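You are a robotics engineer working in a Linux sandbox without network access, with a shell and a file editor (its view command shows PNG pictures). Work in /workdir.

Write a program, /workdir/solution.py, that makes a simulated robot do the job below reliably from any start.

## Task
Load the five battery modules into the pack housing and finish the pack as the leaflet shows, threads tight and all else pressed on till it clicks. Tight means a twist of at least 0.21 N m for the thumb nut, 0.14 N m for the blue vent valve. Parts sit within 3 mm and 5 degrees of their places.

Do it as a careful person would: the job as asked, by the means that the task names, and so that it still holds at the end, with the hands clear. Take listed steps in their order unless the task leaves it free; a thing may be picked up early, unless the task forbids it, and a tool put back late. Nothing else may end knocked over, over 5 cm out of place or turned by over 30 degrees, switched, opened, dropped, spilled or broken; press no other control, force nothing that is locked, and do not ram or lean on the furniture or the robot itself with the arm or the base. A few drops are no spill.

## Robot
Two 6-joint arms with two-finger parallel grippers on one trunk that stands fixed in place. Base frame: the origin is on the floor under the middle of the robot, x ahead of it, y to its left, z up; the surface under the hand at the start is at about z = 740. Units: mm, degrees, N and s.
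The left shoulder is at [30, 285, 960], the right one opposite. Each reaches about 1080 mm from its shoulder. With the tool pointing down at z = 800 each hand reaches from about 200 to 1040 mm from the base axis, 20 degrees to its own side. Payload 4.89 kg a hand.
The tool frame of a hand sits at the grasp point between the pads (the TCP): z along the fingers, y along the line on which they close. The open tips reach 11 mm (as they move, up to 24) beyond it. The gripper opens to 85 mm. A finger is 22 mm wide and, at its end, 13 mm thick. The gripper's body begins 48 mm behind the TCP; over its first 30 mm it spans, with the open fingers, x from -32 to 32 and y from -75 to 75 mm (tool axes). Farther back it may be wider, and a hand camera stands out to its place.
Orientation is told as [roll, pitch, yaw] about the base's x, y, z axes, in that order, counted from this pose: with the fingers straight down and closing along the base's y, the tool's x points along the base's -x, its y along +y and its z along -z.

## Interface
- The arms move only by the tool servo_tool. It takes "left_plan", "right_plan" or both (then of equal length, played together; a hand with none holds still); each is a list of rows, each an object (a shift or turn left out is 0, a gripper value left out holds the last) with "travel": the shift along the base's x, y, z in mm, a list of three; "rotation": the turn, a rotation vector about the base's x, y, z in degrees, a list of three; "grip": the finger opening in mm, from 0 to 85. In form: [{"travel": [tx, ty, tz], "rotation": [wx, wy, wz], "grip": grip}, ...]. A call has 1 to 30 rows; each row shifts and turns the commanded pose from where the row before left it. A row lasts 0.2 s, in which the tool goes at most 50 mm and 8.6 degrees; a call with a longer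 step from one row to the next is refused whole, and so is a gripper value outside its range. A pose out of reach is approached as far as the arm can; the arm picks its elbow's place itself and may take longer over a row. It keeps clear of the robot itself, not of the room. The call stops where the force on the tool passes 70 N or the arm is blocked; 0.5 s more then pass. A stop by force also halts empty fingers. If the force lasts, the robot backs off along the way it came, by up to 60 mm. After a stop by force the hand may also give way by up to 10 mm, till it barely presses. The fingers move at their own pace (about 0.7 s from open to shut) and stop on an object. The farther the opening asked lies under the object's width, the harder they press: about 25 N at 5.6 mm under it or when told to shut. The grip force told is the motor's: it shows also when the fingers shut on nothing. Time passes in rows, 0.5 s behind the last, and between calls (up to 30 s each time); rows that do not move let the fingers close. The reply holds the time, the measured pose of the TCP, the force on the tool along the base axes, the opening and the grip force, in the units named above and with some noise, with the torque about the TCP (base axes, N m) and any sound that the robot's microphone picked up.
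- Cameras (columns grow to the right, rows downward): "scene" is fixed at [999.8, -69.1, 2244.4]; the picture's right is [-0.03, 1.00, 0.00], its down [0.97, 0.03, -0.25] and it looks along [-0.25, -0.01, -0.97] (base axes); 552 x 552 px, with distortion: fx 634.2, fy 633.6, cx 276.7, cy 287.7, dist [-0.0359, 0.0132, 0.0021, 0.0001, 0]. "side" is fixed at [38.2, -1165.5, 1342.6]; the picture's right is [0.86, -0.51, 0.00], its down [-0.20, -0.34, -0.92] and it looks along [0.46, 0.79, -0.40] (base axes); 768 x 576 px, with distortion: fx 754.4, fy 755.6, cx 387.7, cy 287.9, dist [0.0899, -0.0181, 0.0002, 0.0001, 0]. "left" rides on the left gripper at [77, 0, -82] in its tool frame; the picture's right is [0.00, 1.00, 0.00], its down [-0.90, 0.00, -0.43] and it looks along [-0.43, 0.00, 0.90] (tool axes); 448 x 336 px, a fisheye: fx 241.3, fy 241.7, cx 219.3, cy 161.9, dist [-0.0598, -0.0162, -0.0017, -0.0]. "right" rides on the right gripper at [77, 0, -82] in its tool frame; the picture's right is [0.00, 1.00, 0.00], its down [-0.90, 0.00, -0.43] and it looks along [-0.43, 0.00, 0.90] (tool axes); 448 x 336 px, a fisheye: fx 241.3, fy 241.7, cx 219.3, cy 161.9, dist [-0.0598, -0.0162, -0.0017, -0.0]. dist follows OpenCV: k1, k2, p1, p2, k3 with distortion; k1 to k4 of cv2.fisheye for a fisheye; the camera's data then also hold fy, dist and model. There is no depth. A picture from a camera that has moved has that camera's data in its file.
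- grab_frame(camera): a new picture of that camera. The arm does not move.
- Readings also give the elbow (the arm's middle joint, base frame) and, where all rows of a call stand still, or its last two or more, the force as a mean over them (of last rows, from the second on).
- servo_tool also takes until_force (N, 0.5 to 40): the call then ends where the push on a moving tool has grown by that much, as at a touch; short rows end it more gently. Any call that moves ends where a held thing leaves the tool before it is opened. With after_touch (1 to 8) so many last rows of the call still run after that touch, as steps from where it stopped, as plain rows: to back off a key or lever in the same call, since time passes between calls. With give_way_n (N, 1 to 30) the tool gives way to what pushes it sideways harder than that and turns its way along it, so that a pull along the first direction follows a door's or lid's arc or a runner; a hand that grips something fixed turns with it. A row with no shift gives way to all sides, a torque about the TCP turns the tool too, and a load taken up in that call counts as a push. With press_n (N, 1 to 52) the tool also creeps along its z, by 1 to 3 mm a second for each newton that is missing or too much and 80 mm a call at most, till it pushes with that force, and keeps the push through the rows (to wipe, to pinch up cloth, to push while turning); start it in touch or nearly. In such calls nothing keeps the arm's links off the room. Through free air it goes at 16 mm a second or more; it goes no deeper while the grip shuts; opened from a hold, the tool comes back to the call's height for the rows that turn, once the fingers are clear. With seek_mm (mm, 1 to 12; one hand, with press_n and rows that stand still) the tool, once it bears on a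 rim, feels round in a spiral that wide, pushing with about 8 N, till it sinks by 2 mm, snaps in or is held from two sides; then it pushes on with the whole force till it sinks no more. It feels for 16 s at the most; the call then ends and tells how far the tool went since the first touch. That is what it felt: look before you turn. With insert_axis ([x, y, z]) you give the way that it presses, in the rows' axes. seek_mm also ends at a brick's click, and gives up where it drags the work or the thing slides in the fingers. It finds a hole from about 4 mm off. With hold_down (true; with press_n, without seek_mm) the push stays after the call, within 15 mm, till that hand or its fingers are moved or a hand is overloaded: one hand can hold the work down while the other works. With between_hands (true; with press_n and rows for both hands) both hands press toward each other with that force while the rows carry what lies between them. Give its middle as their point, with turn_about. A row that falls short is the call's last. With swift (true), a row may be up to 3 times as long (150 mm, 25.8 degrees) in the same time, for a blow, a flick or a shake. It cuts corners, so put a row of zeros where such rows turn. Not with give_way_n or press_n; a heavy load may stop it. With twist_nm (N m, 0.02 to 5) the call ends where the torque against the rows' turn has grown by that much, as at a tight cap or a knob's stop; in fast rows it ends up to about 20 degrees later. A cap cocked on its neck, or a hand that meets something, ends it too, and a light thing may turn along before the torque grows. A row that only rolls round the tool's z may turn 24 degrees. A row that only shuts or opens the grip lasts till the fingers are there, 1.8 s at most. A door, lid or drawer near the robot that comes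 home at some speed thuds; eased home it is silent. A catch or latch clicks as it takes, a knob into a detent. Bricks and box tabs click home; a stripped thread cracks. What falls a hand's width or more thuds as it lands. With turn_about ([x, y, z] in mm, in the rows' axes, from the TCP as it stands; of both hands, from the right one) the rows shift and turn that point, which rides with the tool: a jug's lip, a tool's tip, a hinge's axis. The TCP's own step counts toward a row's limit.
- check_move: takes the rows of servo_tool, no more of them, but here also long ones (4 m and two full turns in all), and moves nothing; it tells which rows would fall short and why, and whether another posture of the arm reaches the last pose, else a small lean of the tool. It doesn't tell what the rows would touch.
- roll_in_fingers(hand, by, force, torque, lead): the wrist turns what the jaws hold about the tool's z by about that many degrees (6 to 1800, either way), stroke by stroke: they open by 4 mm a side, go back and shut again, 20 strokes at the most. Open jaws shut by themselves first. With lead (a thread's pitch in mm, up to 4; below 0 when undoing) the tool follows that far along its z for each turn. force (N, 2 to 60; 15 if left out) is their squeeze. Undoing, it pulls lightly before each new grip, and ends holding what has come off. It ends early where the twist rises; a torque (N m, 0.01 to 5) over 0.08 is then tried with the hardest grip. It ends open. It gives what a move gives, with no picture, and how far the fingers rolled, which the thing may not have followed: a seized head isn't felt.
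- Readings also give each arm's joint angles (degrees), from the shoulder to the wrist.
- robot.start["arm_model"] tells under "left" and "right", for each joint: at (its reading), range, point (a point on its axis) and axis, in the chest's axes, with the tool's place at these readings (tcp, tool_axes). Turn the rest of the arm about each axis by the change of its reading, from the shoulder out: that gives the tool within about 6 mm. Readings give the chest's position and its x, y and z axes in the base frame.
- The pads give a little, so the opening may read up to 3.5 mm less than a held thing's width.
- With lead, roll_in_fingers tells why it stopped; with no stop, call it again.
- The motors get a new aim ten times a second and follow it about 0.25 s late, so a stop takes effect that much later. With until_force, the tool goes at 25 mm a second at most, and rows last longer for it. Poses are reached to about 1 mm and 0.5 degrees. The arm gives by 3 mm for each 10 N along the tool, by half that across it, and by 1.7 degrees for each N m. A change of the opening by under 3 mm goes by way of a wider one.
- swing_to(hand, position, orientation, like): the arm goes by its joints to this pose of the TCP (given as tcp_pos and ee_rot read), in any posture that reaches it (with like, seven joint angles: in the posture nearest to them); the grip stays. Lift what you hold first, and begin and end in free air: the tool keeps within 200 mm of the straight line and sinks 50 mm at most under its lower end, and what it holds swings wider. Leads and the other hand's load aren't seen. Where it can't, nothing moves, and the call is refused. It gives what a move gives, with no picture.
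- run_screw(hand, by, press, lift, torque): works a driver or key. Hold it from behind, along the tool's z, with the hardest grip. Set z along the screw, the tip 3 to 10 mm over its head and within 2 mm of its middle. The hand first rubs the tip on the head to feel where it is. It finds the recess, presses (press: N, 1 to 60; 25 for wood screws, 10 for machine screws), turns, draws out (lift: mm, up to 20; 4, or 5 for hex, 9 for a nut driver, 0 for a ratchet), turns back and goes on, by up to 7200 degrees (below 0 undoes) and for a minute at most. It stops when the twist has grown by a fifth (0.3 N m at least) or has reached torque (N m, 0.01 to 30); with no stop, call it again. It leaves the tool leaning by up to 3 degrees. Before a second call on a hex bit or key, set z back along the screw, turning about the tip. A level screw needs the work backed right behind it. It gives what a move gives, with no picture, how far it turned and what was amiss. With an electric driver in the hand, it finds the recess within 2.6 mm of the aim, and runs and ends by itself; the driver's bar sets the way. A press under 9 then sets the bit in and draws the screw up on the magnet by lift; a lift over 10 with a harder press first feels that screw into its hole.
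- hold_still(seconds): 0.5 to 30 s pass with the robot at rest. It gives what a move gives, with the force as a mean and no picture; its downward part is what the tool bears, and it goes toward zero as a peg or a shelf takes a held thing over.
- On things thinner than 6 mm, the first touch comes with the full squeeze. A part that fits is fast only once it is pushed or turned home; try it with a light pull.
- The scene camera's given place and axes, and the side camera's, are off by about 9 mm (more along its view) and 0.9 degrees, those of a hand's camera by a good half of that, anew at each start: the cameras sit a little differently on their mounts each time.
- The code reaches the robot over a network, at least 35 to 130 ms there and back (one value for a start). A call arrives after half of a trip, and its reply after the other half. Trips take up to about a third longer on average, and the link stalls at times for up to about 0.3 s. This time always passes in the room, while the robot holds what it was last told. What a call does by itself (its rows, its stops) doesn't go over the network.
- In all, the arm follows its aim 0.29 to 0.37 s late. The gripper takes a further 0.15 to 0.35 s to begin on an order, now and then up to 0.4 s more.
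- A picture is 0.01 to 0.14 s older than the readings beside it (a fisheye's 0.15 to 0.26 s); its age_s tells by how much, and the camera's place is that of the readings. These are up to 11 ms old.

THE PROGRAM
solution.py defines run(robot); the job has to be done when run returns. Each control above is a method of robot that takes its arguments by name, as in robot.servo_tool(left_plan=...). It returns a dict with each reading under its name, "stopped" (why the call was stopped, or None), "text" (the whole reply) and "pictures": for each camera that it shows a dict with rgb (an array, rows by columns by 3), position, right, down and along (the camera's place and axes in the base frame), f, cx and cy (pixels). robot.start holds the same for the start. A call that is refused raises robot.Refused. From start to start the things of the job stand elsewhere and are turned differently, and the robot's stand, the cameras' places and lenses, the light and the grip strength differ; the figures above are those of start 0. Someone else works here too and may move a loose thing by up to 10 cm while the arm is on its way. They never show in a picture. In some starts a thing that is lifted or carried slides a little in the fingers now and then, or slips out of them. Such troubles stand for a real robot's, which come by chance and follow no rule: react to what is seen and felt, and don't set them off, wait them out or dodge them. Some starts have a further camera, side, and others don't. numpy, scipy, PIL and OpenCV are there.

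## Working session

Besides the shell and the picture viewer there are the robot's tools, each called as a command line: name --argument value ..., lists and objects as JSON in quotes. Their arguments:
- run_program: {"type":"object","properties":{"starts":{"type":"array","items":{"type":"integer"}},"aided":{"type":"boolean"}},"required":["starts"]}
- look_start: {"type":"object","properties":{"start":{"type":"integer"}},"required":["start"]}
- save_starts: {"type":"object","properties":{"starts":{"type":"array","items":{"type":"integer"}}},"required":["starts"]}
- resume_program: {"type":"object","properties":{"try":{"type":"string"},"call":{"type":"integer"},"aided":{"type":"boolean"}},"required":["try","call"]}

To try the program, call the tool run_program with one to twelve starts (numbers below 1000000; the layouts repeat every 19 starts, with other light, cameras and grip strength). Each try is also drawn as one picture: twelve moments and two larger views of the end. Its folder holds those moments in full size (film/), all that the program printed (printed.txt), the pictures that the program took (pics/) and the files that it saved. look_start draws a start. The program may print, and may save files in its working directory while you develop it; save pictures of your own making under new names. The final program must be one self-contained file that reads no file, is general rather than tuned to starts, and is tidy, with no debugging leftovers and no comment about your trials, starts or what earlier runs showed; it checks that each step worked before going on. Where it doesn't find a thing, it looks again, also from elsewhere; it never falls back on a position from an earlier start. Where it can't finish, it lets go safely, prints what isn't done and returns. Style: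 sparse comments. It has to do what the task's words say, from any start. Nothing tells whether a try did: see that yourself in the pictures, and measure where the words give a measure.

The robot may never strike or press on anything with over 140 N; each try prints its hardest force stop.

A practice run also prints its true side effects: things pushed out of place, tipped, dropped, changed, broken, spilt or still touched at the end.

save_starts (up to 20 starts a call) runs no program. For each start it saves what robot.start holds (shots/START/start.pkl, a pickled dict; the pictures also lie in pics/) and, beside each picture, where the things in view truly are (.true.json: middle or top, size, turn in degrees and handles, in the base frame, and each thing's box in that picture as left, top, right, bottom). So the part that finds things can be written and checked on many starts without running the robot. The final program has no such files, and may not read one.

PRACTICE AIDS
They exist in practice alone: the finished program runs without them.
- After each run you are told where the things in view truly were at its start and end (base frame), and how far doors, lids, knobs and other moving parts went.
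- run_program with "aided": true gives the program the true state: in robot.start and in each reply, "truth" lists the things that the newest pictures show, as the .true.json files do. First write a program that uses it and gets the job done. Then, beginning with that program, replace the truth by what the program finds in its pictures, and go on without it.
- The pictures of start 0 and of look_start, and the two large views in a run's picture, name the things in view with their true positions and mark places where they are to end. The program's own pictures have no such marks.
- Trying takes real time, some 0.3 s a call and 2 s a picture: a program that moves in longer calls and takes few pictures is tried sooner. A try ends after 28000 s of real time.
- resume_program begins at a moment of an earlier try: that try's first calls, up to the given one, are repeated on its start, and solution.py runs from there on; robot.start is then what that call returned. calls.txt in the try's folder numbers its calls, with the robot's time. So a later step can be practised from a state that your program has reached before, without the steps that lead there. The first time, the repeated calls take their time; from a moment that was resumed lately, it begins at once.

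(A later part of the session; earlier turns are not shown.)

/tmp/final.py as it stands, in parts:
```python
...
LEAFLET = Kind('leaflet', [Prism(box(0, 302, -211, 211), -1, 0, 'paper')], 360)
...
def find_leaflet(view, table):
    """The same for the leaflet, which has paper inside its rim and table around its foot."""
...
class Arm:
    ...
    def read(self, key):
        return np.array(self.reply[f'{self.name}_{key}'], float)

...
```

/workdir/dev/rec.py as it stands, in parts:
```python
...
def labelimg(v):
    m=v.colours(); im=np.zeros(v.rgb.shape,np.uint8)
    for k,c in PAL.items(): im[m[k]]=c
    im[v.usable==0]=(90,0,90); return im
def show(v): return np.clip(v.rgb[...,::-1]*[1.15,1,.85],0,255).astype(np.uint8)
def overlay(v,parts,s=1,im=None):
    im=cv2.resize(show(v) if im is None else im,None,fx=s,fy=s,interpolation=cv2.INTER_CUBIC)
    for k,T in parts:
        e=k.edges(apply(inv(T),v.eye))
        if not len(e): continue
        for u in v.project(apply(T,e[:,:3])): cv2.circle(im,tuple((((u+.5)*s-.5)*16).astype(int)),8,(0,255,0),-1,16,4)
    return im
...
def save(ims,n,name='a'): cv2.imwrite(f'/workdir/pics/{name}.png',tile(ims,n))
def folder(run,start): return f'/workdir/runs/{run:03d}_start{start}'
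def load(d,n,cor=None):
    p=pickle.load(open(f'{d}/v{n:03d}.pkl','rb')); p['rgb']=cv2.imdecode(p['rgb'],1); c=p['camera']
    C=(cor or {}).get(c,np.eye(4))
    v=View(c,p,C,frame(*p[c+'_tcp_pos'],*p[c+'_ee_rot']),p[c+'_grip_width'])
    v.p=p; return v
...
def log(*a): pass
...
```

```bash
cd /workdir/runs; grep -h "^LOCATE" 030_start54/log.txt; grep "^LOCATE" 030_*/log.txt | grep -v start54 | awk '{printf "%s:%s ",substr($2,1,1),$3}'; echo; grep -B8 -A3 "^DROP" 030_start51/log.txt | cut -c1-190; grep "^BEAR\|^LOCATE leaf" 030_start51/log.txt; cd ../dev; cat > t39.py <<'EOF'
from rec import *
d=folder(30,54); ims=[]
for n in (0,1):
    v=load(d,n); q,p=find_leaflet(v,740); ims+=[overlay(v,[(LEAFLET,p)]),labelimg(v)]
d=folder(30,51); L=open(d+'/log.txt').read().split('\n'); i=[k for k,l in enumerate(L) if l.startswith('DROP')][0]
ns=[int(l.split()[2]) for l in L[i:] if ' view ' in l][:4]
ims+=[show(load(d,n)) for n in ns]
save(ims,4)
EOF
python t39.py
```

```text
LOCATE leaflet 0.55 [833.03, 48.24, 740.0, 0.0, -60.0, -6.35]
LOCATE leaflet 0.55 [834.17, 45.74, 740.0, -0.0, -60.0, -6.22]
LOCATE leaflet 0.57 [831.8, 45.38, 740.0, -0.0, -60.0, -6.39]
LOCATE leaflet 0.69 [832.62, 36.39, 740.0, -0.0, -60.0, -6.51]
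LOCATE leaflet 0.47 [830.62, 39.84, 740.0, 0.0, -60.0, -3.92]
LOCATE leaflet 0.69 [834.55, 38.8, 740.0, -0.0, -60.0, -6.53]
l:1.0 h:0.93 l:0.99 l:0.55 l:0.51 l:0.57 l:0.96 h:0.96 l:0.98 l:0.71 h:0.96 l:0.94 l:0.63 l:0.76 h:0.96 l:0.84 l:1.0 h:0.94 l:0.92 l:0.71 h:0.91 l:0.84 l:0.97 h:0.97 l:0.91 l:1.0 h:0.95 l:0.96 l:1.0 h:0.96 l:0.96 l:0.59 l:0.91 h:0.95 l:0.89 l:0.95 h:0.93 l:0.99 
   #654 1075.2 l 2 985.1 195.2 772.3 R -0.2 -15.2 0.0 F 0.7 -0.4 0.4 M -0.01 0.03 -0.01 g 24.2 19.3 
   #655 1076.3 l 2 985.1 195.2 772.2 R -0.2 -15.2 0.0 F 0.2 0.0 -0.1 M 0.0 0.0 0.0 g 24.2 19.7 
   #656 view 71 left
GRIP red pole cover 0 False [-3.82, 0.0, -32.34, 0.0, 15.2, 0.0] seen [0.89, 0.13, -0.69, -0.0, -0.18, -0.0] 0.89 0.31
   #657 1078.2 l 4 984.5 195.4 872.0 R -0.2 -15.1 0.0 F -0.4 -0.2 -0.3 M 0.0 0.02 0.0 g 24.2 19.7 
   #658 1080.2 l 15 922.5 181.2 871.3 R 0.0 -14.9 44.1 F 0.4 -0.3 -0.6 M -0.01 0.03 -0.01 g 11.8 0.0 heard: thud | stopped in row 8 (left hand): the held thing left the tool; the commanded p
TROUBLE stopped in row 8 (left hand): the held thing left the tool; the commanded pose is now the measured one
   #659 1081.4 l 2 922.1 181.2 872.2 R -0.1 -15.0 43.9 F 0.5 -0.2 0.5 M 0.0 0.0 0.02 g 11.8 0.0 
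DROP red pole cover [925.51, 184.41, 839.97, -0.1, 0.2, 43.87]
   #660 1082.9 l 1 922.1 181.2 873.2 R -0.5 -15.2 44.0 F 0.1 -0.2 0.3 M 0.02 -0.02 0.0 g 84.9 0.0 
   #661 1084.0 l 2 922.1 181.2 873.2 R -0.5 -15.2 44.0 F 0.8 -0.1 0.0 M 0.01 -0.01 0.03 g 84.9 0.0 
   #662 view 72 left
LOCATE leaflet 0.71 [988.37, -71.5, 740.0, 0.0, -60.0, -1.41]
LOCATE leaflet 0.84 [984.86, -70.35, 740.09, 0.0, -60.0, -1.01]
```

View /workdir/pics/a.png

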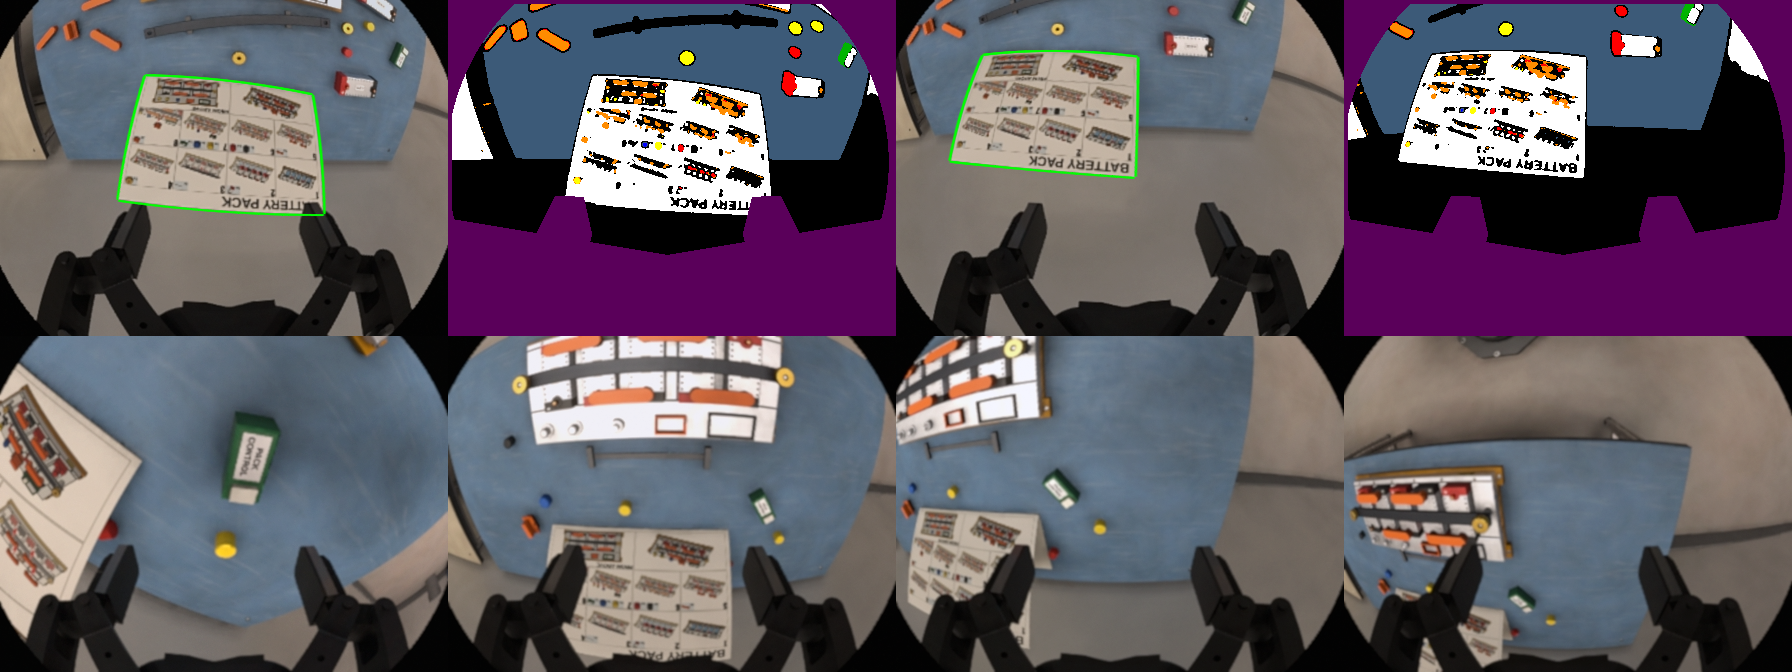

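```bash
cd /workdir; ls; wc -l src/*; ls runs | tail -20
```

```text
build.sh
dev
final.sh
pics
runs
shots
solution.py
src
src_v018
src_v024
src_v025
start0
   30 src/dev_tail.py
  314 src/p1_model.py
  386 src/p2_vision.py
  159 src/p3_arm.py
  720 src/p4_job.py
 1609 total
025_start44
025_start45
029_start1003
029_start1006
029_start34
029_start35
029_start43
029_start44
030_start46
030_start47
030_start48
030_start49
030_start50
030_start51
030_start52
030_start53
030_start54
030_start55
030_start56
030_start62
```

```bash
cd /workdir; cat src/p1_model.py src/p2_vision.py
```

```text
"""Assembles the battery pack in the order of the leaflet.

Poses are 4x4 matrices or [x, y, z, roll, pitch, yaw] in mm and degrees. A hand's frame sits at
its TCP with z toward the wrist; a part's frame sits at the middle of its underside.
"""
import re
from collections import Counter, namedtuple
from dataclasses import dataclass, replace
from functools import cache, cached_property
from itertools import chain, groupby, product
from operator import itemgetter

import cv2
import numpy as np
from scipy.optimize import least_squares
from scipy.spatial import cKDTree
from scipy.spatial.distance import cdist
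from scipy.spatial.transform import Rotation

TABLE = 740.0
SIDES = {'left': 1, 'right': -1}


# ---------------------------------------------------------------- geometry

def frame(x=0, y=0, z=0, roll=0, pitch=0, yaw=0):
    T = np.eye(4)
    T[:3, :3] = Rotation.from_euler('xyz', [roll, pitch, yaw], degrees=True).as_matrix()
    T[:3, 3] = x, y, z
    return T


def numbers(T):
    return np.r_[T[:3, 3], Rotation.from_matrix(T[:3, :3]).as_euler('xyz', degrees=True)]


def apply(T, points):
    return np.asarray(points, float) @ T[:3, :3].T + T[:3, 3]


inv = np.linalg.inv
norm = np.linalg.norm
first = itemgetter(0)


def wrap(angle, period=360):
    return (angle + period / 2) % period - period / 2


def heading(T):
    return np.degrees(np.arctan2(T[1, 0], T[0, 0]))


def tilt(T):
    return np.degrees(np.arccos(np.clip(T[2, 2], -1, 1)))


def box(x0, x1, y0, y1):
    return np.array([[x0, y0], [x1, y0], [x1, y1], [x0, y1]], float)


def plate(half_x, half_y, x=0, y=0):
    return box(x - half_x, x + half_x, y - half_y, y + half_y)


def disc(radius, x=0, y=0):
    a = np.arange(28) * np.pi / 14
    return np.c_[x + radius * np.cos(a), y + radius * np.sin(a)]


def stadium(half_length, radius):
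    a = np.linspace(-np.pi / 2, np.pi / 2, 13)
    end = np.c_[half_length + radius * np.cos(a), radius * np.sin(a)]
    return np.vstack([end, -end])


class Prism(namedtuple('Prism', 'outline z0 z1 colour', defaults=[None])):
    """A convex outline drawn up from z0 to z1."""

    @cached_property
    def points(self):
        """Points along its upper and lower rim."""
        ends = zip(self.outline, np.roll(self.outline, -1, 0))
        rim = np.vstack([np.linspace(a, b, int(norm(b - a) / 7) + 1, endpoint=False) for a, b in ends])
        return np.vstack([np.c_[rim, np.full(len(rim), z)] for z in (self.z1, self.z0)])

    def entry(self, eye, points):
        """Where the rays from eye through points enter it (1 is at the point, inf is a miss)."""
        side = np.roll(self.outline, -1, 0) - self.outline
        normals = np.vstack([np.c_[side[:, 1], -side[:, 0], np.zeros(len(side))], [0, 0, 1], [0, 0, -1]])
        levels = np.r_[(normals[:-2, :2] * self.outline).sum(1), self.z1, -self.z0]
        slope = (points - eye) @ normals.T
        t = (levels - normals @ eye) / np.where(slope == 0, 1e-9, slope)
        near, far = np.where(slope < 0, t, -np.inf).max(1), np.where(slope >= 0, t, np.inf).min(1)
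        return np.where((near < far) & (far > 0), near, np.inf)

    def silhouette(self, eye):
        """Rows of point, tangent and outward direction along its outline as seen from eye."""
        side = np.roll(self.outline, -1, 0) - self.outline
        length = norm(side, axis=1)
        along = side / length[:, None]
        out = np.c_[along[:, 1], -along[:, 0]]
        facing = ((eye[:2] - self.outline) * out).sum(1) > 0
        rows = []
        for i, corner in enumerate(self.outline):
            for z, up, seen in ((self.z1, 1, eye[2] > self.z1), (self.z0, -1, eye[2] < self.z0)):
                if facing[i] != seen:
                    rows += [[*(corner + a * side[i]), z, *along[i], 0, *out[i], up] for a in stations(length[i])]
            if facing[i] != facing[i - 1] and self.z1 - self.z0 > 8:
                rows += [[*corner, self.z0 + a * (self.z1 - self.z0), 0, 0, 1, *(out[i] + out[i - 1]), 0]
                         for a in stations(self.z1 - self.z0)]
        return np.array(rows).reshape(-1, 9)


def stations(length):
    count = max(1, int(length / 2.6))
    at = (np.arange(count) + .5) / count
    return at[1:-1] if count > 2 else at


# ---------------------------------------------------------------- the kit

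# Weights of red, green and blue that make each colour stand out from its surroundings.
CONTRAST = {
    'red': (.8, -.6, -.2), 'orange': (.6, 0, -.8), 'yellow': (.3, .4, -.9), 'brass': (.3, .4, -.9),
    'green': (-.7, .9, -.4), 'blue': (-.7, -.6, 1.1), 'dark': (-.3, -.3, -.4), 'grey': (.3, -.2, -.9),
    'hole': (-.5, -.5, 0), 'white': (.7, .2, 0), 'paper': (.7, .2, 0),
}


@dataclass(eq=False)
class Kind:
    name: str
    prisms: list
    period: float = 0        # it looks the same after this turn; 0 if it is round
    width: float = 0         # between the pads
    tips: float = 0          # height of the fingertips on it
    shifts: tuple = (0,)     # places along it where it may be gripped
    top: float = 0           # height of the face to press on
    rolls: tuple = (90, 180)  # it may come to rest rolled so far about its x
    roll: float = 0
    upright: 'Kind' = None

    def __post_init__(self):
        self.upright = self.upright or self
        self.length = 2 * max(prism.outline[:, 0].max() for prism in self.prisms)
        self.long = self.length > 80
        self.lie = np.eye(4)
        points = np.vstack([prism.points for prism in self.prisms])
        if self.roll:
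            self.lie = frame(roll=self.roll, yaw=0 if self.long else 90) @ frame(z=-self.top / 2)
            heights = apply(self.lie, points)[:, 2]
            self.lie[2, 3] -= heights.min()
            self.width = self.length if not self.long else self.width if self.roll == 180 else self.top
            self.tips, self.top = self.tips * np.ptp(heights) / self.top, np.ptp(heights)
            if self.roll != 180:
                self.period = 360
        self.points = apply(self.lie, points)

    @cached_property
    def tipped(self):
        """The part's other rests, each with a frame of its own on the table and y where the pads close."""
        return [replace(self, roll=roll, rolls=(), shifts=self.shifts if self.long else (0,)) for roll in self.rolls]

    @property
    def righted(self):
        """The rest that one turn toward upright leads to, and its frame in this one's."""
        following = self.upright.tipped[0] if self.roll == 180 else self.upright
        return following, self.lie @ inv(following.lie)

    def edges(self, eye):
        """Rows of point, tangent, outward direction and contrast of the edges seen from eye."""
        rows, eye = [], apply(inv(self.lie), eye)
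        for prism in self.prisms:
            if prism.colour in CONTRAST:
                edge = prism.silhouette(eye)
                for other in self.prisms:
                    if other is not prism:
                        t = other.entry(eye, edge[:, :3] + .5 * edge[:, 6:])
                        edge = edge[t == np.inf if other.colour == prism.colour else t >= 1]
                rows.append(np.c_[edge, np.tile(CONTRAST[prism.colour], (len(edge), 1))])
        return carry_edges(self.lie, np.vstack(rows))


def carry_edges(T, rows):
    return np.c_[apply(T, rows[:, :3]), rows[:, 3:6] @ T[:3, :3].T, rows[:, 6:9] @ T[:3, :3].T, rows[:, 9:]]


def cap(name, radius, height, colour, tips=9):
    prisms = [Prism(disc(radius), 0, height - 2, colour), Prism(disc(radius - 1.2), height - 2, height, colour)]
    if colour == 'yellow':
        prisms.append(Prism(disc(5), height, height + .1, 'solid'))
    prisms.append(Prism(disc(7), -.1, 0, 'hole'))
    return Kind(name, prisms, 0, 2 * radius, tips, top=height)


MODULE = Kind('module', [
    Prism(box(44, 60, -26, 26), 0, 40, 'red'), Prism(box(-60, -44, -26, 26), 0, 40, 'dark'),
    Prism(plate(44, 26), 0, 40), Prism(plate(33, 20), 40, 40.1, 'metal'),
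    Prism(disc(10, 45), 40, 41), Prism(disc(10, -45), 40, 41),
    Prism(disc(3.5, 45), 41, 53), Prism(disc(3.5, -45), 41, 53)], 360, 52, 24, (0, 22, -22, 36, -36), 40, (90, -90))
BAR = Kind('clamp bar', [
    Prism(plate(210, 12), 0, 10, 'grey'), Prism(disc(5, 198), 10, 10.1), Prism(disc(5, -198), 10, 10.1)],
    180, 24, 2.5, top=10, rolls=())
NUT = Kind('thumb nut', [
    Prism(disc(15), 6.7, 19, 'brass'), Prism(disc(9), 0, 6.7, 'brass'),
    Prism(disc(4), 19, 19.1, 'hole'), Prism(disc(4), -.1, 0, 'hole')], 0, 30, 7, top=19)
LINK = Kind('link', [
    Prism(stadium(36, 10.9), 16, 19.8, 'orange'), Prism(plate(26, 7.5), 3, 16, 'orange'),
    *[Prism(disc(10.8, x), 0, 16, 'orange') for x in (-36, 36)],
    *[Prism(disc(5.3, x), -.1, 0, 'hole') for x in (-36, 36)]], 180, 22, 8, (0, 20, -20, 34, -34), 19.8)
RED_COVER = cap('red pole cover', 11.9, 22.2, 'red')
BLACK_COVER = cap('black pole cover', 11.9, 22.2, 'dark')
COOLANT_CAP = cap('coolant cap', 12.3, 22.8, 'yellow')
VALVE = cap('vent valve', 13.9, 20, 'blue', 6)
CONTROLLER = Kind('controller', [
    Prism(plate(35.2, 16.9), 0, 32.2, 'green'), Prism(box(-10.6, 31.6, -11.2, 11.2), 32.2, 32.3, 'white'),
    Prism(box(-31.4, -15.2, -11, 11), 32.2, 38), Prism(box(-31.4, -15.2, -11, 11), 38, 38.1, 'white')],
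    360, 34, 14, (0, 12, -12), 32.3, (90, -90, 180))
PLUG = Kind('service plug', [
    Prism(plate(25.8, 15.8), 15, 21, 'orange'), Prism(plate(21.3, 6.6), 21, 45.3, 'orange'),
    Prism(plate(20, 10.6), 0, 15, 'dark')], 180, 14, 25, top=45.3, rolls=(71, 111))
BAR_REST = 12
STAND = Kind('stand', [Prism(plate(110, 8), 0, 4), *[Prism(plate(8, 25, x), 0, BAR_REST) for x in (-110, 110)]])
LEAFLET = Kind('leaflet', [Prism(box(0, 302, -211, 211), -1, 0, 'paper')], 360)
LEAFLET_SLOPE = 60

# The housing's frame sits on the table under the middle bay, x toward the ports.
BAYS = 72 * np.arange(-2, 3)
RED_END = (-1, 1, -1, 1, -1)
FLOOR, RIM, STUD_Y = 22, 38, 198


class HousingKind(Kind):
    WALLS = [Prism(box(-61, 61, y + 27, y + 45), 0, RIM - .3) for y in (-216, *BAYS)] + [
        Prism(box(61, 123, -213, 213), 0, RIM - .3), Prism(box(-75, -61, -213, 213), 0, RIM - .3)]

    def edges(self, eye):
        rows = []

        def line(a, b, count, out, contrast):
            along = np.subtract(b, a) / norm(np.subtract(b, a))
            rows.extend([*p, *along, *out, *contrast] for p in np.linspace(a, b, count))

        bright = np.full(3, 1 / 3)
        for y, red in zip(BAYS, RED_END):
            for s in (-1, 1):
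                line((39.4 * s, y - 20, FLOOR), (39.4 * s, y + 20, FLOOR), 9, (-s, 0, 0),
                     CONTRAST['red' if s == red else 'dark'])
                if (eye[1] - y) * s > 50:
                    line((-45, y + 28.3 * s, RIM), (45, y + 28.3 * s, RIM), 10, (0, -s, 0), bright)
        for s in (-1, 1):
            line((-52, 213.5 * s, RIM), (112, 213.5 * s, RIM), 25, (0, s, 0), bright)
        line((123.5, -200, RIM), (123.5, 200, RIM), 45, (1, 0, 0), bright)
        rows = np.array(rows)
        for wall in self.WALLS:
            rows = rows[wall.entry(eye, rows[:, :3]) >= 1]
        return rows


HOUSING = HousingKind('housing', [Prism(box(-75, 123.5, -213.5, 213.5), RIM - 1, RIM, 'white')] + [
    prism for y, red in zip(BAYS, RED_END) for prism in (
        Prism(plate(61, 28, 0, y), RIM, RIM + .1), Prism(plate(9, 22, 48 * red, y), FLOOR, FLOOR + .1, 'red'),
        Prism(plate(36, 20, 0, y), FLOOR, FLOOR + .1, 'table'))], 360)
HOUSING_SOLID = Kind('housing', [
    Prism(box(-74, 123.5, -213.5, 213.5), 0, RIM), Prism(box(-81.5, 131.5, -220.5, 220.5), 0, 14),
    *[Prism(plate(61, 8, 0, y + 36), FLOOR, RIM) for y in BAYS[:-1]],
    *[Prism(plate(20, 228, x), 0, 14.5) for x in (-61.5, 111.5)],
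    *[Prism(disc(r, 0, s * STUD_Y), RIM, z) for s in (-1, 1) for r, z in ((4, 89), (9, 60))],
    *[Prism(disc(7, 99, y), RIM, 60) for y in (-182, -125, -50)]])

# A step's part ends with its underside at x, y, z in the housing's frame and first meets its seat at the
# height entry. drag is the force that it may meet on the way in, press the push that it gets on its top.
# It is let go at release over its place: on top of its thread, or where the fingers would meet a stud.
Step = namedtuple('Step', 'kind x y z yaw entry drag press twist release', defaults=[5.5, 22, 0, 0])
JOB = [
    *[Step(MODULE, 0, y, FLOOR, 90 - 90 * red, RIM, 2, 6, release=7 * (abs(y) > 100)) for y, red in zip(BAYS, RED_END)],
    Step(BAR, 0, 0, 62, 90, 89, 2, 6),
    *[Step(NUT, 0, y, 72, 0, 89, press=4, twist=.21, release=7.6) for y in (-STUD_Y, STUD_Y)],
    *[Step(LINK, x, y, 62.7, 90, 75) for x, y in ((-45, -108), (45, -36), (-45, 36), (45, 108))],
    Step(RED_COVER, -45, 144, 62.5, 0, 75), Step(BLACK_COVER, 45, -144, 62.5, 0, 75),
    *[Step(COOLANT_CAP, 99, y, 42.5, 0, 57.5) for y in (-182, -125)],
    Step(VALVE, 99, -50, 53.2, 0, 63, press=4, twist=.14, release=4.5),
    Step(CONTROLLER, 99, 135, 38, 90, 45), Step(PLUG, 99, 35, 39, 90, 51)]
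THREAD_PITCH = 1.25


# ---------------------------------------------------------------- the gripper

def tip_reach(opening):
    return np.interp(opening, [0, 12, 24, 36, 52, 70, 85], [23.8, 24.1, 24.1, 22.9, 20.7, 16.1, 11])


def gripper_boxes(opening):
    """Rows of x0, x1, y0, y1 and the lowest z, for one half of the hand (y > 0)."""
    pad, tip = opening / 2, -tip_reach(opening)
    return np.array([[-11, 11, pad, pad + 13, tip], [-14, 14, pad, pad + 30, tip + 39],
                     [-18, 18, 12, 75, 29], [-36, 36, 0, 75, 47], [-102, 0, 0, 26, 64], [-62, 62, 0, 62, 170]])


def clearance(hand, opening, points):
    """The least gap between the points and the gripper, or the space above it."""
    x, y, z = apply(inv(hand), points).T[:, :, None]
    x0, x1, y0, y1, low = gripper_boxes(opening).T
    return np.maximum.reduce([x0 - x, x - x1, y0 - abs(y), abs(y) - y1, low - z]).min(initial=99)


def lowest_point(hand, opening):
    corners = [(x, y, low) for x0, x1, _, y1, low in gripper_boxes(opening) for x in (x0, x1) for y in (-y1, y1)]
    return apply(hand, corners)[:, 2].min()


CAMERA_MOUNT = np.eye(4)
CAMERA_MOUNT[:3] = np.c_[frame(pitch=-25.54)[:3, :3] @ [[0, 1, 0], [1, 0, 0], [0, 0, -1]], [-77, 0, 82]]


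# ---------------------------------------------------------------- pictures

class View:
    """A picture of a hand's fisheye camera, with the hand's pose and opening."""

    def __init__(self, camera, picture, correction, hand, opening):
        self.camera, self.hand = camera, hand
        self.pose = hand @ CAMERA_MOUNT @ correction
        self.rgb = np.array(picture['rgb'], np.float32) + 3
        self.focus = np.array([picture['f'], picture['fy']])
        self.centre = np.array([picture['cx'], picture['cy']])
        self.dist = picture['dist']
        self.usable = self.find_usable(opening)
        self.rgb *= 110 / self.table_colour()

    @property
    def eye(self):
        return self.pose[:3, 3]

    def project(self, points):
        q = (points - self.eye) @ self.pose[:3, :3]
        r = np.hypot(q[..., 0], q[..., 1])
< truncated lines 339-403 >
...), -1, 0)
        warm, cool, light = r - g - .16, b - g + .13, np.maximum(np.maximum(r, g), b)
        strength, hue = np.hypot(warm, cool), np.degrees(np.arctan2(cool, warm))

        def within(low, high, least=.27):
            return ((hue - low) % 360 < high - low) & (strength > least)

        is_ = {'red': within(-23, 30, .35), 'orange': within(-62, -23), 'yellow': within(-112, -62),
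               'green': within(-185, -112, .2), 'blue': (b - g > .13) & (b - r > .13)}
        coloured = is_['red'] | is_['orange'] | is_['yellow'] | is_['green'] | is_['blue']
        is_['white'] = is_['metal'] = ~coloured & (r > .42) & (strength < .27)
        is_['dark'] = is_['grey'] = ~coloured & ~is_['white'] & ((r - b > .125) | (light < -.8))
        is_['table'] = ~coloured & ~is_['white'] & ~is_['dark']
        is_['brass'] = within(-112, -52) | is_['white']
        is_['paper'] = is_['white'] | is_['yellow'] | is_['orange']
        is_['hole'] = cv2.morphologyEx(r.copy(), cv2.MORPH_BLACKHAT, disc_kernel(11)) > .15
        is_['solid'] = ~is_['hole']
        return is_


Fit = namedtuple('Fit', 'pose quality points pixels normals')
ON_TABLE = (30, 30, 0, 0, 0, 20)
STRAY = .35          # trust in a mere patch of colour


def fit(views, kind, pose, freedom=ON_TABLE, spans=(6, 4, 3, 2, 2), axes=np.eye(4)):
    """Moves the model till its edges lie on the pictures'; freedom is its leeway along and about axes."""
    freedom = np.array(freedom, float)
    free = np.flatnonzero(freedom)
    pivot = frame(*apply(pose, [0, 0, kind.top / 2]))
    pivot[:3, :3] = axes[:3, :3]
    start, shift = inv(pivot) @ pose, np.zeros(6)

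    def moved(by):
        return pivot @ frame(*by) @ start

    def misfit(by):
        return np.concatenate([((view.project(apply(moved(by), at)) - pixel) * normal).sum(1)
                               for view, at, pixel, normal in zip(views, points, pixels, normals)])

    for span in spans:
        points, pixels, normals, expected = zip(*(view.sight(kind, moved(shift), span) for view in views))
        error = misfit(shift)
        if len(error) < 5:
            return Fit(moved(shift), 0, np.zeros((0, 3)), *np.zeros((2, 0, 2)))
        slope = np.array([(misfit(shift + 1e-3 * np.eye(6)[k]) - error) / 1e-3 for k in free]).T
        prior, step = 1 / freedom[free] ** 2, np.zeros(len(free))
        for _ in range(12):
            weighted = slope.T / (1 + ((error + slope @ step) / (.2 * span)) ** 2)
            step = -np.linalg.solve(weighted @ slope + np.diag(prior), weighted @ error + prior * shift[free])
        shift[free] += step
    close = abs(error + slope @ step) < .8
    points, pixels, normals = (np.vstack(rows)[close] for rows in (points, pixels, normals))
    return Fit(moved(shift), close.sum() / sum(expected), points, pixels, normals)


class Plan:
    """A picture's colours laid out on a level plane, in which the models are sought."""
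    CELL = 2.0
    CORNER = np.array([250.0, -800.0])
    SHAPE = (600, 800)

    def __init__(self, view, table=TABLE):
        self.view, self.table, self.level = view, table, table + 15
        grid = np.moveaxis(np.indices(self.SHAPE), 0, -1) * self.CELL + self.CORNER
        points = np.dstack([grid, np.full(self.SHAPE, self.level)])
        pixels = view.project(points)
        near = norm(grid - view.eye[:2], axis=2) < min(420, 1.6 * (view.eye[2] - self.level))
        self.open = view.sample(view.usable, pixels, cv2.INTER_NEAREST) * near.astype(np.float32)
        self.maps = {name: view.sample(np.float32(mask), pixels) for name, mask in view.colours().items()}
        self.tabletop = self.find_tabletop()

    def find_tabletop(self):
        _, labels, stats, _ = cv2.connectedComponentsWithStats(
            cv2.erode(np.uint8(self.maps['table'] * self.open > .5), disc_kernel(2)))
        wide = 1 + np.flatnonzero(stats[1:, 4] > .25 * stats[1:, 4].max(initial=0))
        hull = np.zeros(self.SHAPE, np.uint8)
        if len(wide):
            cv2.fillConvexPoly(hull, cv2.convexHull(cv2.findNonZero(np.uint8(np.isin(labels, wide)))), 1)
        return hull

    def cells(self, points):
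        eye = self.view.eye
        scale = (eye[2] - self.level) / np.maximum(eye[2] - points[:, 2:], 30)
        return (eye[:2] + (points[:, :2] - eye[:2]) * scale - self.CORNER) / self.CELL

    def draw(self, image, corner, pose, prism, value):
        outline = self.cells(apply(pose, prism.points))[:, ::-1] - corner[::-1]
        cv2.fillConvexPoly(image, cv2.convexHull((outline * 16).round().astype(np.int32)), value, shift=4)

    def shadow(self, part):
        mask = np.zeros(self.SHAPE, np.uint8)
        for prism in part.kind.prisms:
            self.draw(mask, np.zeros(2), part.pose @ part.kind.lie, prism, 1)
        return mask

    def cover(self, part):
        """Takes what this part explains out of the search."""
        self.open *= 1 - cv2.dilate(self.shadow(part), np.ones((5, 5), np.uint8))

    def shares(self, part):
        """How much of the part's place is open to view, and how much of it shows bare table."""
        place = self.shadow(part) > 0
        if not place.any():
            return 0, 0
        return self.open[place].mean(), (self.open * self.maps['table'])[place].mean()

    def match(self, kind, pose, reach):
        """The best score of the model within reach (mm) of this pose, and its pose there."""
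        cells = self.cells(apply(pose, kind.points))
        corner = np.floor(cells.min(0)).astype(int) - 5
        size = np.ceil(cells.max(0)).astype(int) + 6 - corner
        slack = int(reach / self.CELL)
        low, high = corner - slack, corner + size + slack
        if size.max() > 500 or (high <= 0).any() or (low >= self.SHAPE).any():
            return -1, pose
        model = pose @ kind.lie
        eye = apply(inv(model), self.view.eye)
        order = range(len(kind.prisms))
        if kind is not HOUSING:
            order = sorted(order, key=lambda i: (kind.prisms[i].z1 * np.sign(eye[2] - kind.upright.top / 2),
                                                 -norm(kind.prisms[i].outline.mean(0) - eye[:2])))
        picture = np.zeros(size, np.uint8)
        names = [None, *sorted({prism.colour for prism in kind.prisms if prism.colour})]
        for i in order:
            self.draw(picture, corner, model, kind.prisms[i], 1 + names.index(kind.prisms[i].colour))
        body = (picture > 0).astype(np.uint8)
        ring = cv2.dilate(body, disc_kernel(4)) - cv2.dilate(body, disc_kernel(2))

        def window(image):
            inside = image[max(low[0], 0):high[0], max(low[1], 0):high[1]]
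            before = np.maximum(-low, 0)
            return np.pad(inside, np.c_[before, high - low - before - inside.shape])

        open_ = window(self.open)

        def share(name, region, least):
            region = np.float32(region)
            return cv2.matchTemplate(window(self.maps[name]) * open_, region, cv2.TM_CCORR) / np.maximum(
                cv2.matchTemplate(open_, region, cv2.TM_CCORR), least * region.sum() + 1e-3)

        score = weights = 0
        for k, name in enumerate(names):
            region = picture == k + 1
            if name and region.any():
                score = score + share(name, region, .7) * region.sum() ** .5
                weights += region.sum() ** .5
        score = score / max(weights, 1) * (.25 + .75 * share('table', ring, .35))
        best = np.unravel_index(np.argmax(score), score.shape)
        shift = (np.array(best) - slack) * self.CELL
        height = apply(pose, [0, 0, kind.top / 2])[2]
        shift *= (self.view.eye[2] - height) / (self.view.eye[2] - self.level)
        return score[best], frame(*shift) @ pose

    def blobs(self, name, least):
        """Middle and extent (mm) of the patches of a colour."""
        mask = np.uint8(self.maps[name] * self.open * self.tabletop > .5)
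        mask = cv2.morphologyEx(mask, cv2.MORPH_OPEN, disc_kernel(1))
        _, _, stats, middles = cv2.connectedComponentsWithStats(mask)
        return [(middle[::-1] * self.CELL + self.CORNER, max(stat[2:4]) * self.CELL)
                for stat, middle in zip(stats[1:], middles[1:]) if stat[4] * self.CELL ** 2 > least]

    def strays(self, kind, known):
        """A part of this kind for each patch of its colour that nothing known explains."""
        open_ = self.open.copy()
        for part in known:
            self.cover(part)
        blobs = self.blobs(kind.prisms[0].colour, 2000 if kind is BAR else 150)
        self.open = open_
        return [Part(kind, frame(*middle, self.table), STRAY) for middle, _ in blobs]

    def search(self, kind, poses, reach):
        score, pose = max((self.match(kind, pose, reach) for pose in poses), key=first)
        return self.match(kind, pose, 8) if score > 0 else (score, pose)

    def offers(self, kind):
        """Poses of this kind that would explain one of the patches of its colour."""
        key = kind.prisms[0]
        base = frame(*-apply(kind.lie, key.points).mean(0)[:2], self.table + (BAR_REST if kind is BAR else 0))
        turns = np.arange(0, kind.period or 1, 3 if kind is BAR else 12)
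        for middle, extent in self.blobs(key.colour, .3 * cv2.contourArea(np.float32(key.outline))):
            poses = [frame(*middle, yaw=yaw) @ base for yaw in turns]
            score, pose = self.search(kind, poses, min(extent / 2, 60) + 6)
            if score > .6:
                spans = (5, 3, 2, 2) if self.view.eye[2] < self.table + 350 else (3, 2, 2)
                result = fit([self.view], kind, pose, (4, 4, 0, 0, 0, 6 * bool(kind.period)), spans)
                if result.quality > .4:
                    yield Part(kind, result.pose, score * result.quality), score

    def find_parts(self, kinds):
        """The parts that stand on the table; large ones explain a patch before small ones."""
        def rank(offer):
            # Seen at a slant, a nut's face can pass for a cap, but a cap not for a nut.
            return -offer[0].trust * (1.5 if offer[0].kind is NUT else 1)

        found = []
        for group in ([kind for kind in kinds if kind.length > 60], [kind for kind in kinds if kind.length <= 60]):
            for _ in range(3):
                count = len(found)
                offers = [offer for kind in group for offer in self.offers(kind)]
                for part, score in sorted(offers, key=rank):
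                    if self.match(part.kind, part.pose, 2)[0] > max(.58, score - .15):
                        found.append(part)
                        self.cover(part)
                if len(found) == count:
                    break
        return found


def find_housing(view, table):
    """How well the housing fits the picture, and its pose."""
    plan = Plan(view, table)
    _, pose = plan.search(HOUSING, [frame(600, 0, table, yaw=yaw) for yaw in range(-40, 41, 4)], 330)
    _, pose = plan.search(HOUSING, [pose @ frame(yaw=yaw) for yaw in (-2, -1, 0, 1, 2)], 20)
    return fit([view], HOUSING, pose, (8, 8, 8, 1, 1, 2)).quality, pose


def find_leaflet(view, table):
    """The same for the leaflet, which has paper inside its rim and table around its foot."""
    colours, options = view.colours(), []
    inside = Prism(box(10, 292, -201, 201), 0, 0).points[::8]
    outside = Prism(box(-14, 316, -225, 225), 0, 0).points[::5]
    places = np.mgrid[700:1150:10, -350:350:10, 0:1].reshape(3, -1).T
    for yaw in range(-36, 37, 3):
        pose = frame(z=table, pitch=-LEAFLET_SLOPE, yaw=yaw)
        paper, around = (view.sample(colours[name] * view.usable, view.project(places[:, None] + apply(pose, points)))
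                         for name, points in (('paper', inside), ('table', outside[outside[:, 0] < 120])))
        score = paper.mean(1) * around.mean(1)
        options.append((score.max(), frame(*places[score.argmax()]) @ pose))
    found = fit([view], LEAFLET, max(options, key=first)[1], spans=(8, 6, 4, 3, 2))
    return found.quality, found.pose


def identify(views, part, others, table):
    """The part in the rest and pose that fit several views best, or None."""
    kind, found = part.kind.upright, []
    plans = [Plan(view, table) for view in views]
    for plan, other in product(plans, others):
        plan.cover(other)
    for rest in (kind, *kind.tipped):
        turns = range(-15, 15, 3) if kind is BAR else (-10, 0, 10) if rest.period else (0,)
        freedom = (4, 4, 8, 0, 2, 4) if kind is BAR else (4, 4, 0, 0, 0, 10 * bool(rest.period))
        for yaw in range(0, rest.period or 1, 30):
            poses = [frame(*part.xy, table + BAR_REST / 2 * (kind is BAR), yaw=yaw + turn) for turn in turns]
            score, pose = max((plan.search(rest, poses, min(kind.length / 2, 60) + 15) for plan in plans), key=first)
            if score > .3:
                result = fit(views, rest, pose, freedom, (8, 6, 4, 3, 2, 2), pose)
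                found.append((result.quality, Part(rest, result.pose, .3 + .7 * result.quality)))
    quality, part = max(found, key=first, default=(0, None))
    return part if quality > .35 else None


def calibrate(views, housing):
    """The housing's pose and the corrections of the cameras' mounts that fit all views best."""
    cameras = sorted({view.camera for view in views})
    start = numbers(housing)
    leeway = np.r_[50, 50, 1.5, 5, [6, 6, 6, .6, .6, .6] * len(cameras)]

    def unpack(x):
        corrections = {camera: frame(*x[4 + 6 * k:10 + 6 * k]) for k, camera in enumerate(cameras)}
        for view in views:
            view.pose = view.hand @ CAMERA_MOUNT @ corrections[view.camera]
        return frame(*start[:3] + x[:3], yaw=start[5] + x[3]), corrections

    def misfit(x):
        pose, _ = unpack(x)
        errors = np.concatenate([((view.project(apply(pose, found.points)) - found.pixels) * found.normals).sum(1)
                                 for view, found in zip(views, fits) if found.quality > .3])
        return np.r_[errors / (1 + (errors / .6) ** 2) ** .25, x / leeway]

    guesses = [Plan(view).search(HOUSING, [housing @ frame(yaw=yaw) for yaw in (-2, 0, 2)], 50)[1] for view in views]
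    fits = [fit([view], HOUSING, guess, (8, 8, 8, 1, 1, 2)) for view, guess in zip(views, guesses)]
    x = np.zeros(len(leeway))
    for spans in ((6, 4, 2), (3, 2), (2,), (2,)):
        x = least_squares(misfit, x, x_scale=leeway, max_nfev=25).x
        housing, corrections = unpack(x)
        slack = np.array([1, 1, 1, .2, .2, .2]) * (2 if len(spans) > 1 else .05)
        fits = [fit([view], HOUSING, housing, slack, spans) for view in views]
    return housing, corrections, [found.quality for found in fits]


def disc_kernel(radius):
    return cv2.getStructuringElement(cv2.MORPH_ELLIPSE, (2 * radius + 1,) * 2)


@dataclass(eq=False)
class Part:
    kind: Kind
    pose: np.ndarray
    trust: float = 1

    @property
    def xy(self):
        return self.pose[:2, 3]

    @property
    def points(self):
        return apply(self.pose, self.kind.points)
```

```bash
cd /workdir; sed -n 20,95p src/p2_vision.py; cat src/p3_arm.py
```

```text
        return self.pose[:3, 3]

    def project(self, points):
        q = (points - self.eye) @ self.pose[:3, :3]
        r = np.hypot(q[..., 0], q[..., 1])
        angle = np.minimum(np.arctan2(r, q[..., 2]), 1.45)
        scale = angle * np.polyval([*self.dist[3::-1], 1], angle ** 2) / np.maximum(r, 1e-9)
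        return q[..., :2] * scale[..., None] * self.focus + self.centre

    def find_usable(self, opening):
        mask = np.zeros(self.rgb.shape[:2], np.uint8)
        mask[3:-3, 3:-3] = 1
        rows, columns = np.indices(mask.shape)
        mask[np.hypot(columns - self.centre[0], rows - self.centre[1]) > 222] = 0
        for (x0, x1, y0, y1, low), s in product(gripper_boxes(opening)[:4], (-1, 1)):
            solid = Prism(box(x0 - 1, x1 + 1, s * y0, s * (y1 + 2)), low - 1, 70)
            outline = self.project(apply(self.hand, solid.points))
            cv2.fillConvexPoly(mask, cv2.convexHull(outline.round().astype(np.int32)), 0)
        return cv2.erode(mask, np.ones((3, 3), np.uint8))

    def table_colour(self):
        """The table is the large bluish surface; all colours are told relative to it."""
        rgb = cv2.blur(self.rgb, (5, 5))
        rgb = rgb[(self.usable > 0) & (rgb.max(2) > 45)]
        blueness = np.log(rgb[:, 2] / rgb[:, 0])
        return np.median(rgb[abs(blueness - np.percentile(blueness, 88)) < .1], 0)

    def sample(self, image, pixels, method=cv2.INTER_LINEAR):
        return cv2.remap(image, pixels.astype(np.float32), None, method)

    def measure(self, edges, span):
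        """Finds each edge near where it should be: pixel, normal, and whether it was seen."""
        point, along, out, contrast = np.split(edges, 4, 1)
        pixel = self.project(point)
        along = self.project(point + .2 * along) - pixel
        along /= norm(along, axis=1, keepdims=True) + 1e-12
        normal = along[:, ::-1] * [-1, 1]
        normal *= np.sign(((self.project(point + .2 * out) - pixel) * normal).sum(1))[:, None]
        steps = np.arange(-span - 1, span + 1.01, .5)
        line = pixel[:, None] + steps[:, None] * normal[:, None]
        colours = sum(self.sample(self.rgb, line + k * along[:, None], cv2.INTER_CUBIC) for k in (-1, 0, 1)) / 3
        profile = (colours * contrast[:, None]).sum(2)
        fall = profile[:, :-2] - profile[:, 2:]
        a, b, c, steps = fall[:, :-2], fall[:, 1:-1], fall[:, 2:], steps[2:-2]
        peaks = np.where((b >= a) & (b >= c), b, 0)
        best = np.arange(len(point)), np.argmax(peaks * np.exp(-.5 * (steps / span) ** 2), 1)
        offset = steps[best[1]] + .25 * (a[best] - c[best]) / np.minimum(a[best] - 2 * b[best] + c[best], -1e-6)
        return pixel + normal * offset[:, None], normal, peaks[best] > 4.5

    def sight(self, kind, pose, span):
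        """The model's edge points that were found, their pixels and normals, and how many were to be expected."""
        local = kind.edges(apply(inv(pose), self.eye))
        edges = carry_edges(pose, local)
        shown = self.visible(edges[:, :3]) if len(edges) else np.zeros(0, bool)
        if shown.sum() < 10:
            return np.zeros((0, 3)), *np.zeros((2, 0, 2)), .4 * len(local)
        pixels, normals, seen = self.measure(edges[shown], span)
        return local[shown][seen, :3], pixels[seen], normals[seen], max(shown.sum(), .4 * len(local))

    def visible(self, points):
        return self.sample(self.usable, self.project(points)[None], cv2.INTER_NEAREST)[0] > 0

    def colours(self):
        """Masks of the colours, judged against the table's colour nearby."""
        rgb = cv2.GaussianBlur(self.rgb, (0, 0), .6)
        relative = np.log(rgb / 110)
        plain = np.float32(self.usable * (np.ptp(relative, axis=2) < .15) * (abs(relative.mean(2)) < .6))
        table = (cv2.GaussianBlur(rgb * plain[..., None], (0, 0), 16) + .03 * 110) / (
            cv2.GaussianBlur(plain, (0, 0), 16)[..., None] + .03)
        r, g, b = np.moveaxis(np.log(rgb / table), -1, 0)
        warm, cool, light = r - g - .16, b - g + .13, np.maximum(np.maximum(r, g), b)
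        strength, hue = np.hypot(warm, cool), np.degrees(np.arctan2(cool, warm))

        def within(low, high, least=.27):
            return ((hue - low) % 360 < high - low) & (strength > least)



# ---------------------------------------------------------------- the arms

UP = np.array([0, 0, 1, 0, 0, 0.])
WRIST, WRIST_OFFSET, ARM_OFFSET = 242, 100, 134


class Trouble(Exception):
    """A step didn't go as it should."""


class Arm:
    """One arm. Its aim is where its rows have sent it, with a yaw that counts whole turns."""

    def __init__(self, robot, name):
        self.robot, self.name, self.side = robot, name, SIDES[name]
        self.reply = robot.start
        self.shoulder = np.add(robot.start['chest position'], robot.start['arm_model'][name]['point'][0])
        self.correction = np.eye(4)
        self.held, self.clicked = None, False
        self.sync()

    def read(self, key):
        return np.array(self.reply[f'{self.name}_{key}'], float)

    @property
    def measured(self):
        joints, angles = self.read('joint angles'), self.read('ee_rot')
        angles[2] += 360 * round((self.side * (joints[6] - joints[0]) - angles[2]) / 360)
        return np.r_[self.read('tcp_pos'), angles]

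    @property
    def pose(self):
        return frame(*self.measured)

    @property
    def opening(self):
        return float(self.read('grip_width'))

    @property
    def wrench(self):
        return np.r_[self.read('force'), self.read('moment')]

    @property
    def turn(self):
        return self.posture(self.pose)[2]

    def grips(self, width):
        return abs(self.opening - width) < 3.5 and self.read('grasp_force') > 5

    def sync(self):
        self.aim, self.doubt = self.measured, 1

    def posture(self, hand):
        """Stretch of the arm, its azimuth, the turn of the last joint, and points on wrist and forearm."""
        axis = hand[:3, 2]
        wrist = hand[:3, 3] + WRIST * axis
        dx, dy, _ = wrist - self.shoulder
        azimuth = np.arctan2(dy, dx) + self.side * np.arcsin(min(1, ARM_OFFSET / np.hypot(dx, dy)))
        lateral = np.array([-np.sin(azimuth), np.cos(azimuth), 0])
        outward = np.cross(lateral, axis) / norm(np.cross(lateral, axis))
        knuckle = wrist - WRIST_OFFSET * outward
        forearm = knuckle + self.side * ARM_OFFSET * lateral
        turn = np.arctan2(np.cross(outward, hand[:3, 0]) @ axis, outward @ hand[:3, 0])
        span = self.shoulder - forearm
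        links = [wrist, knuckle, forearm, forearm + .15 * span, forearm + .3 * span]
        return norm(span), np.degrees(azimuth), np.degrees(turn), np.array(links)

    def reaches(self, hand):
        stretch, azimuth, turn, _ = self.posture(hand)
        sideways = (frame(yaw=-azimuth) @ hand)[1, 2]
        return stretch < 808 and abs(turn) < 163 and abs(sideways) < .85 and self.side * hand[1, 3] > -290

    def unwound(self, hand):
        _, azimuth, turn, _ = self.posture(hand)
        goal = numbers(hand)
        goal[5] += 360 * round((azimuth + turn - goal[5]) / 360)
        return goal

    def play(self, rows, **options):
        try:
            self.reply = self.robot.servo_tool(**{f'{self.name}_plan': rows}, **options)
        except self.robot.Refused as refusal:
            raise Trouble(refusal) from refusal
        for sound in re.findall(r'\b(snap|pop)\b', self.reply['text']):
            self.clicked = sound == 'snap'
        return self.reply['stopped']

    def rest(self, rows=3):
        self.play([{}] * rows)

    def grip(self, opening):
        self.play([{'grip': float(np.clip(opening, 0, 85))}])

    def go(self, goal, pace=45, rest=0, grip=None, **options):
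        """Goes straight to goal; tells whether a touch that was asked for ended the way."""
        change = goal - self.aim
        count = int(np.ceil(max(norm(change[:3]) / pace, abs(change[3:]).sum() / 8.4, 1)))
        poses = [frame(*at[:3].round(1), *at[3:]) for at in np.linspace(self.aim, goal, count + 1)]
        rows = [{'travel': (b - a)[:3, 3].tolist(),
                 'rotation': Rotation.from_matrix((b @ inv(a))[:3, :3]).as_rotvec(degrees=True).tolist()}
                for a, b in zip(poses, poses[1:])] + [{}] * rest
        if grip is not None:
            rows[0]['grip'] = float(np.clip(grip, 0, 85))
        for begin in range(0, len(rows), 30):
            if self.play(rows[begin:begin + 30], **options):
                if 'until_force' in options and 'as was asked' in self.reply['text']:
                    self.aim = np.r_[goal[:2], self.measured[2], goal[3:]]
                    return True
                self.sync()
                raise Trouble(self.reply['stopped'])
        self.aim = np.array(goal, float)
        self.doubt += min(.5, norm(change[:3]) / 500 + norm(change[3:]) / 200)
        if norm((self.aim - self.measured)[:2]) > 10 or norm((self.aim - self.measured)[3:]) > 6:
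            self.sync()
            raise Trouble('the arm fell short')
        return False

    def go_level(self, z, **options):
        return self.go(np.r_[self.aim[:2], z, self.aim[3:]], **options)

    def trim(self):
        """Corrects the aim by a share of the error at rest in free air."""
        gain = self.doubt / (self.doubt + 1)
        self.aim = self.aim + gain * (self.measured - self.aim)
        self.doubt = self.doubt * (1 - gain) + .02

    def line_up(self, goal):
        """Comes down to goal in trimmed steps; returns the mean wrench on the way."""
        wrenches = []
        for height in (9, 6, 3, 0):
            self.go(goal + height * UP, pace=20, rest=2)
            self.trim()
            wrenches.append(self.wrench)
        return np.mean(wrenches, 0)

    def twirl(self, angle, sink=0, rest=0, **options):
        """Turns about the upright axis; tells whether a twist that was asked for ended the turn."""
        count = int(abs(angle) / 20) + 1
        levels = np.linspace(self.aim[2], self.aim[2] - sink, count + 1).round(1)
        rows = [{'rotation': [0, 0, float(angle / count)], 'travel': [0, 0, float(z)]} for z in np.diff(levels)]
        if self.play(rows + [{}] * rest, **options):
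            self.sync()
            if 'torque grew' not in self.reply['text']:
                raise Trouble(self.reply['stopped'])
            return True
        self.aim = self.aim + [0, 0, -sink, 0, 0, angle]
        return False

    def look(self):
        self.rest(2)
        picture = self.robot.grab_frame(camera=self.name)['pictures'][self.name]
        return View(self.name, picture, self.correction, self.pose, self.opening)

    def facing(self, point, distance, roll, pitch, yaw):
        """The hand's pose in which its camera looks at point."""
        turn = frame(0, 0, 0, roll, pitch, yaw)
        return frame(*point - apply(turn @ CAMERA_MOUNT, [0, 0, distance])) @ turn
```

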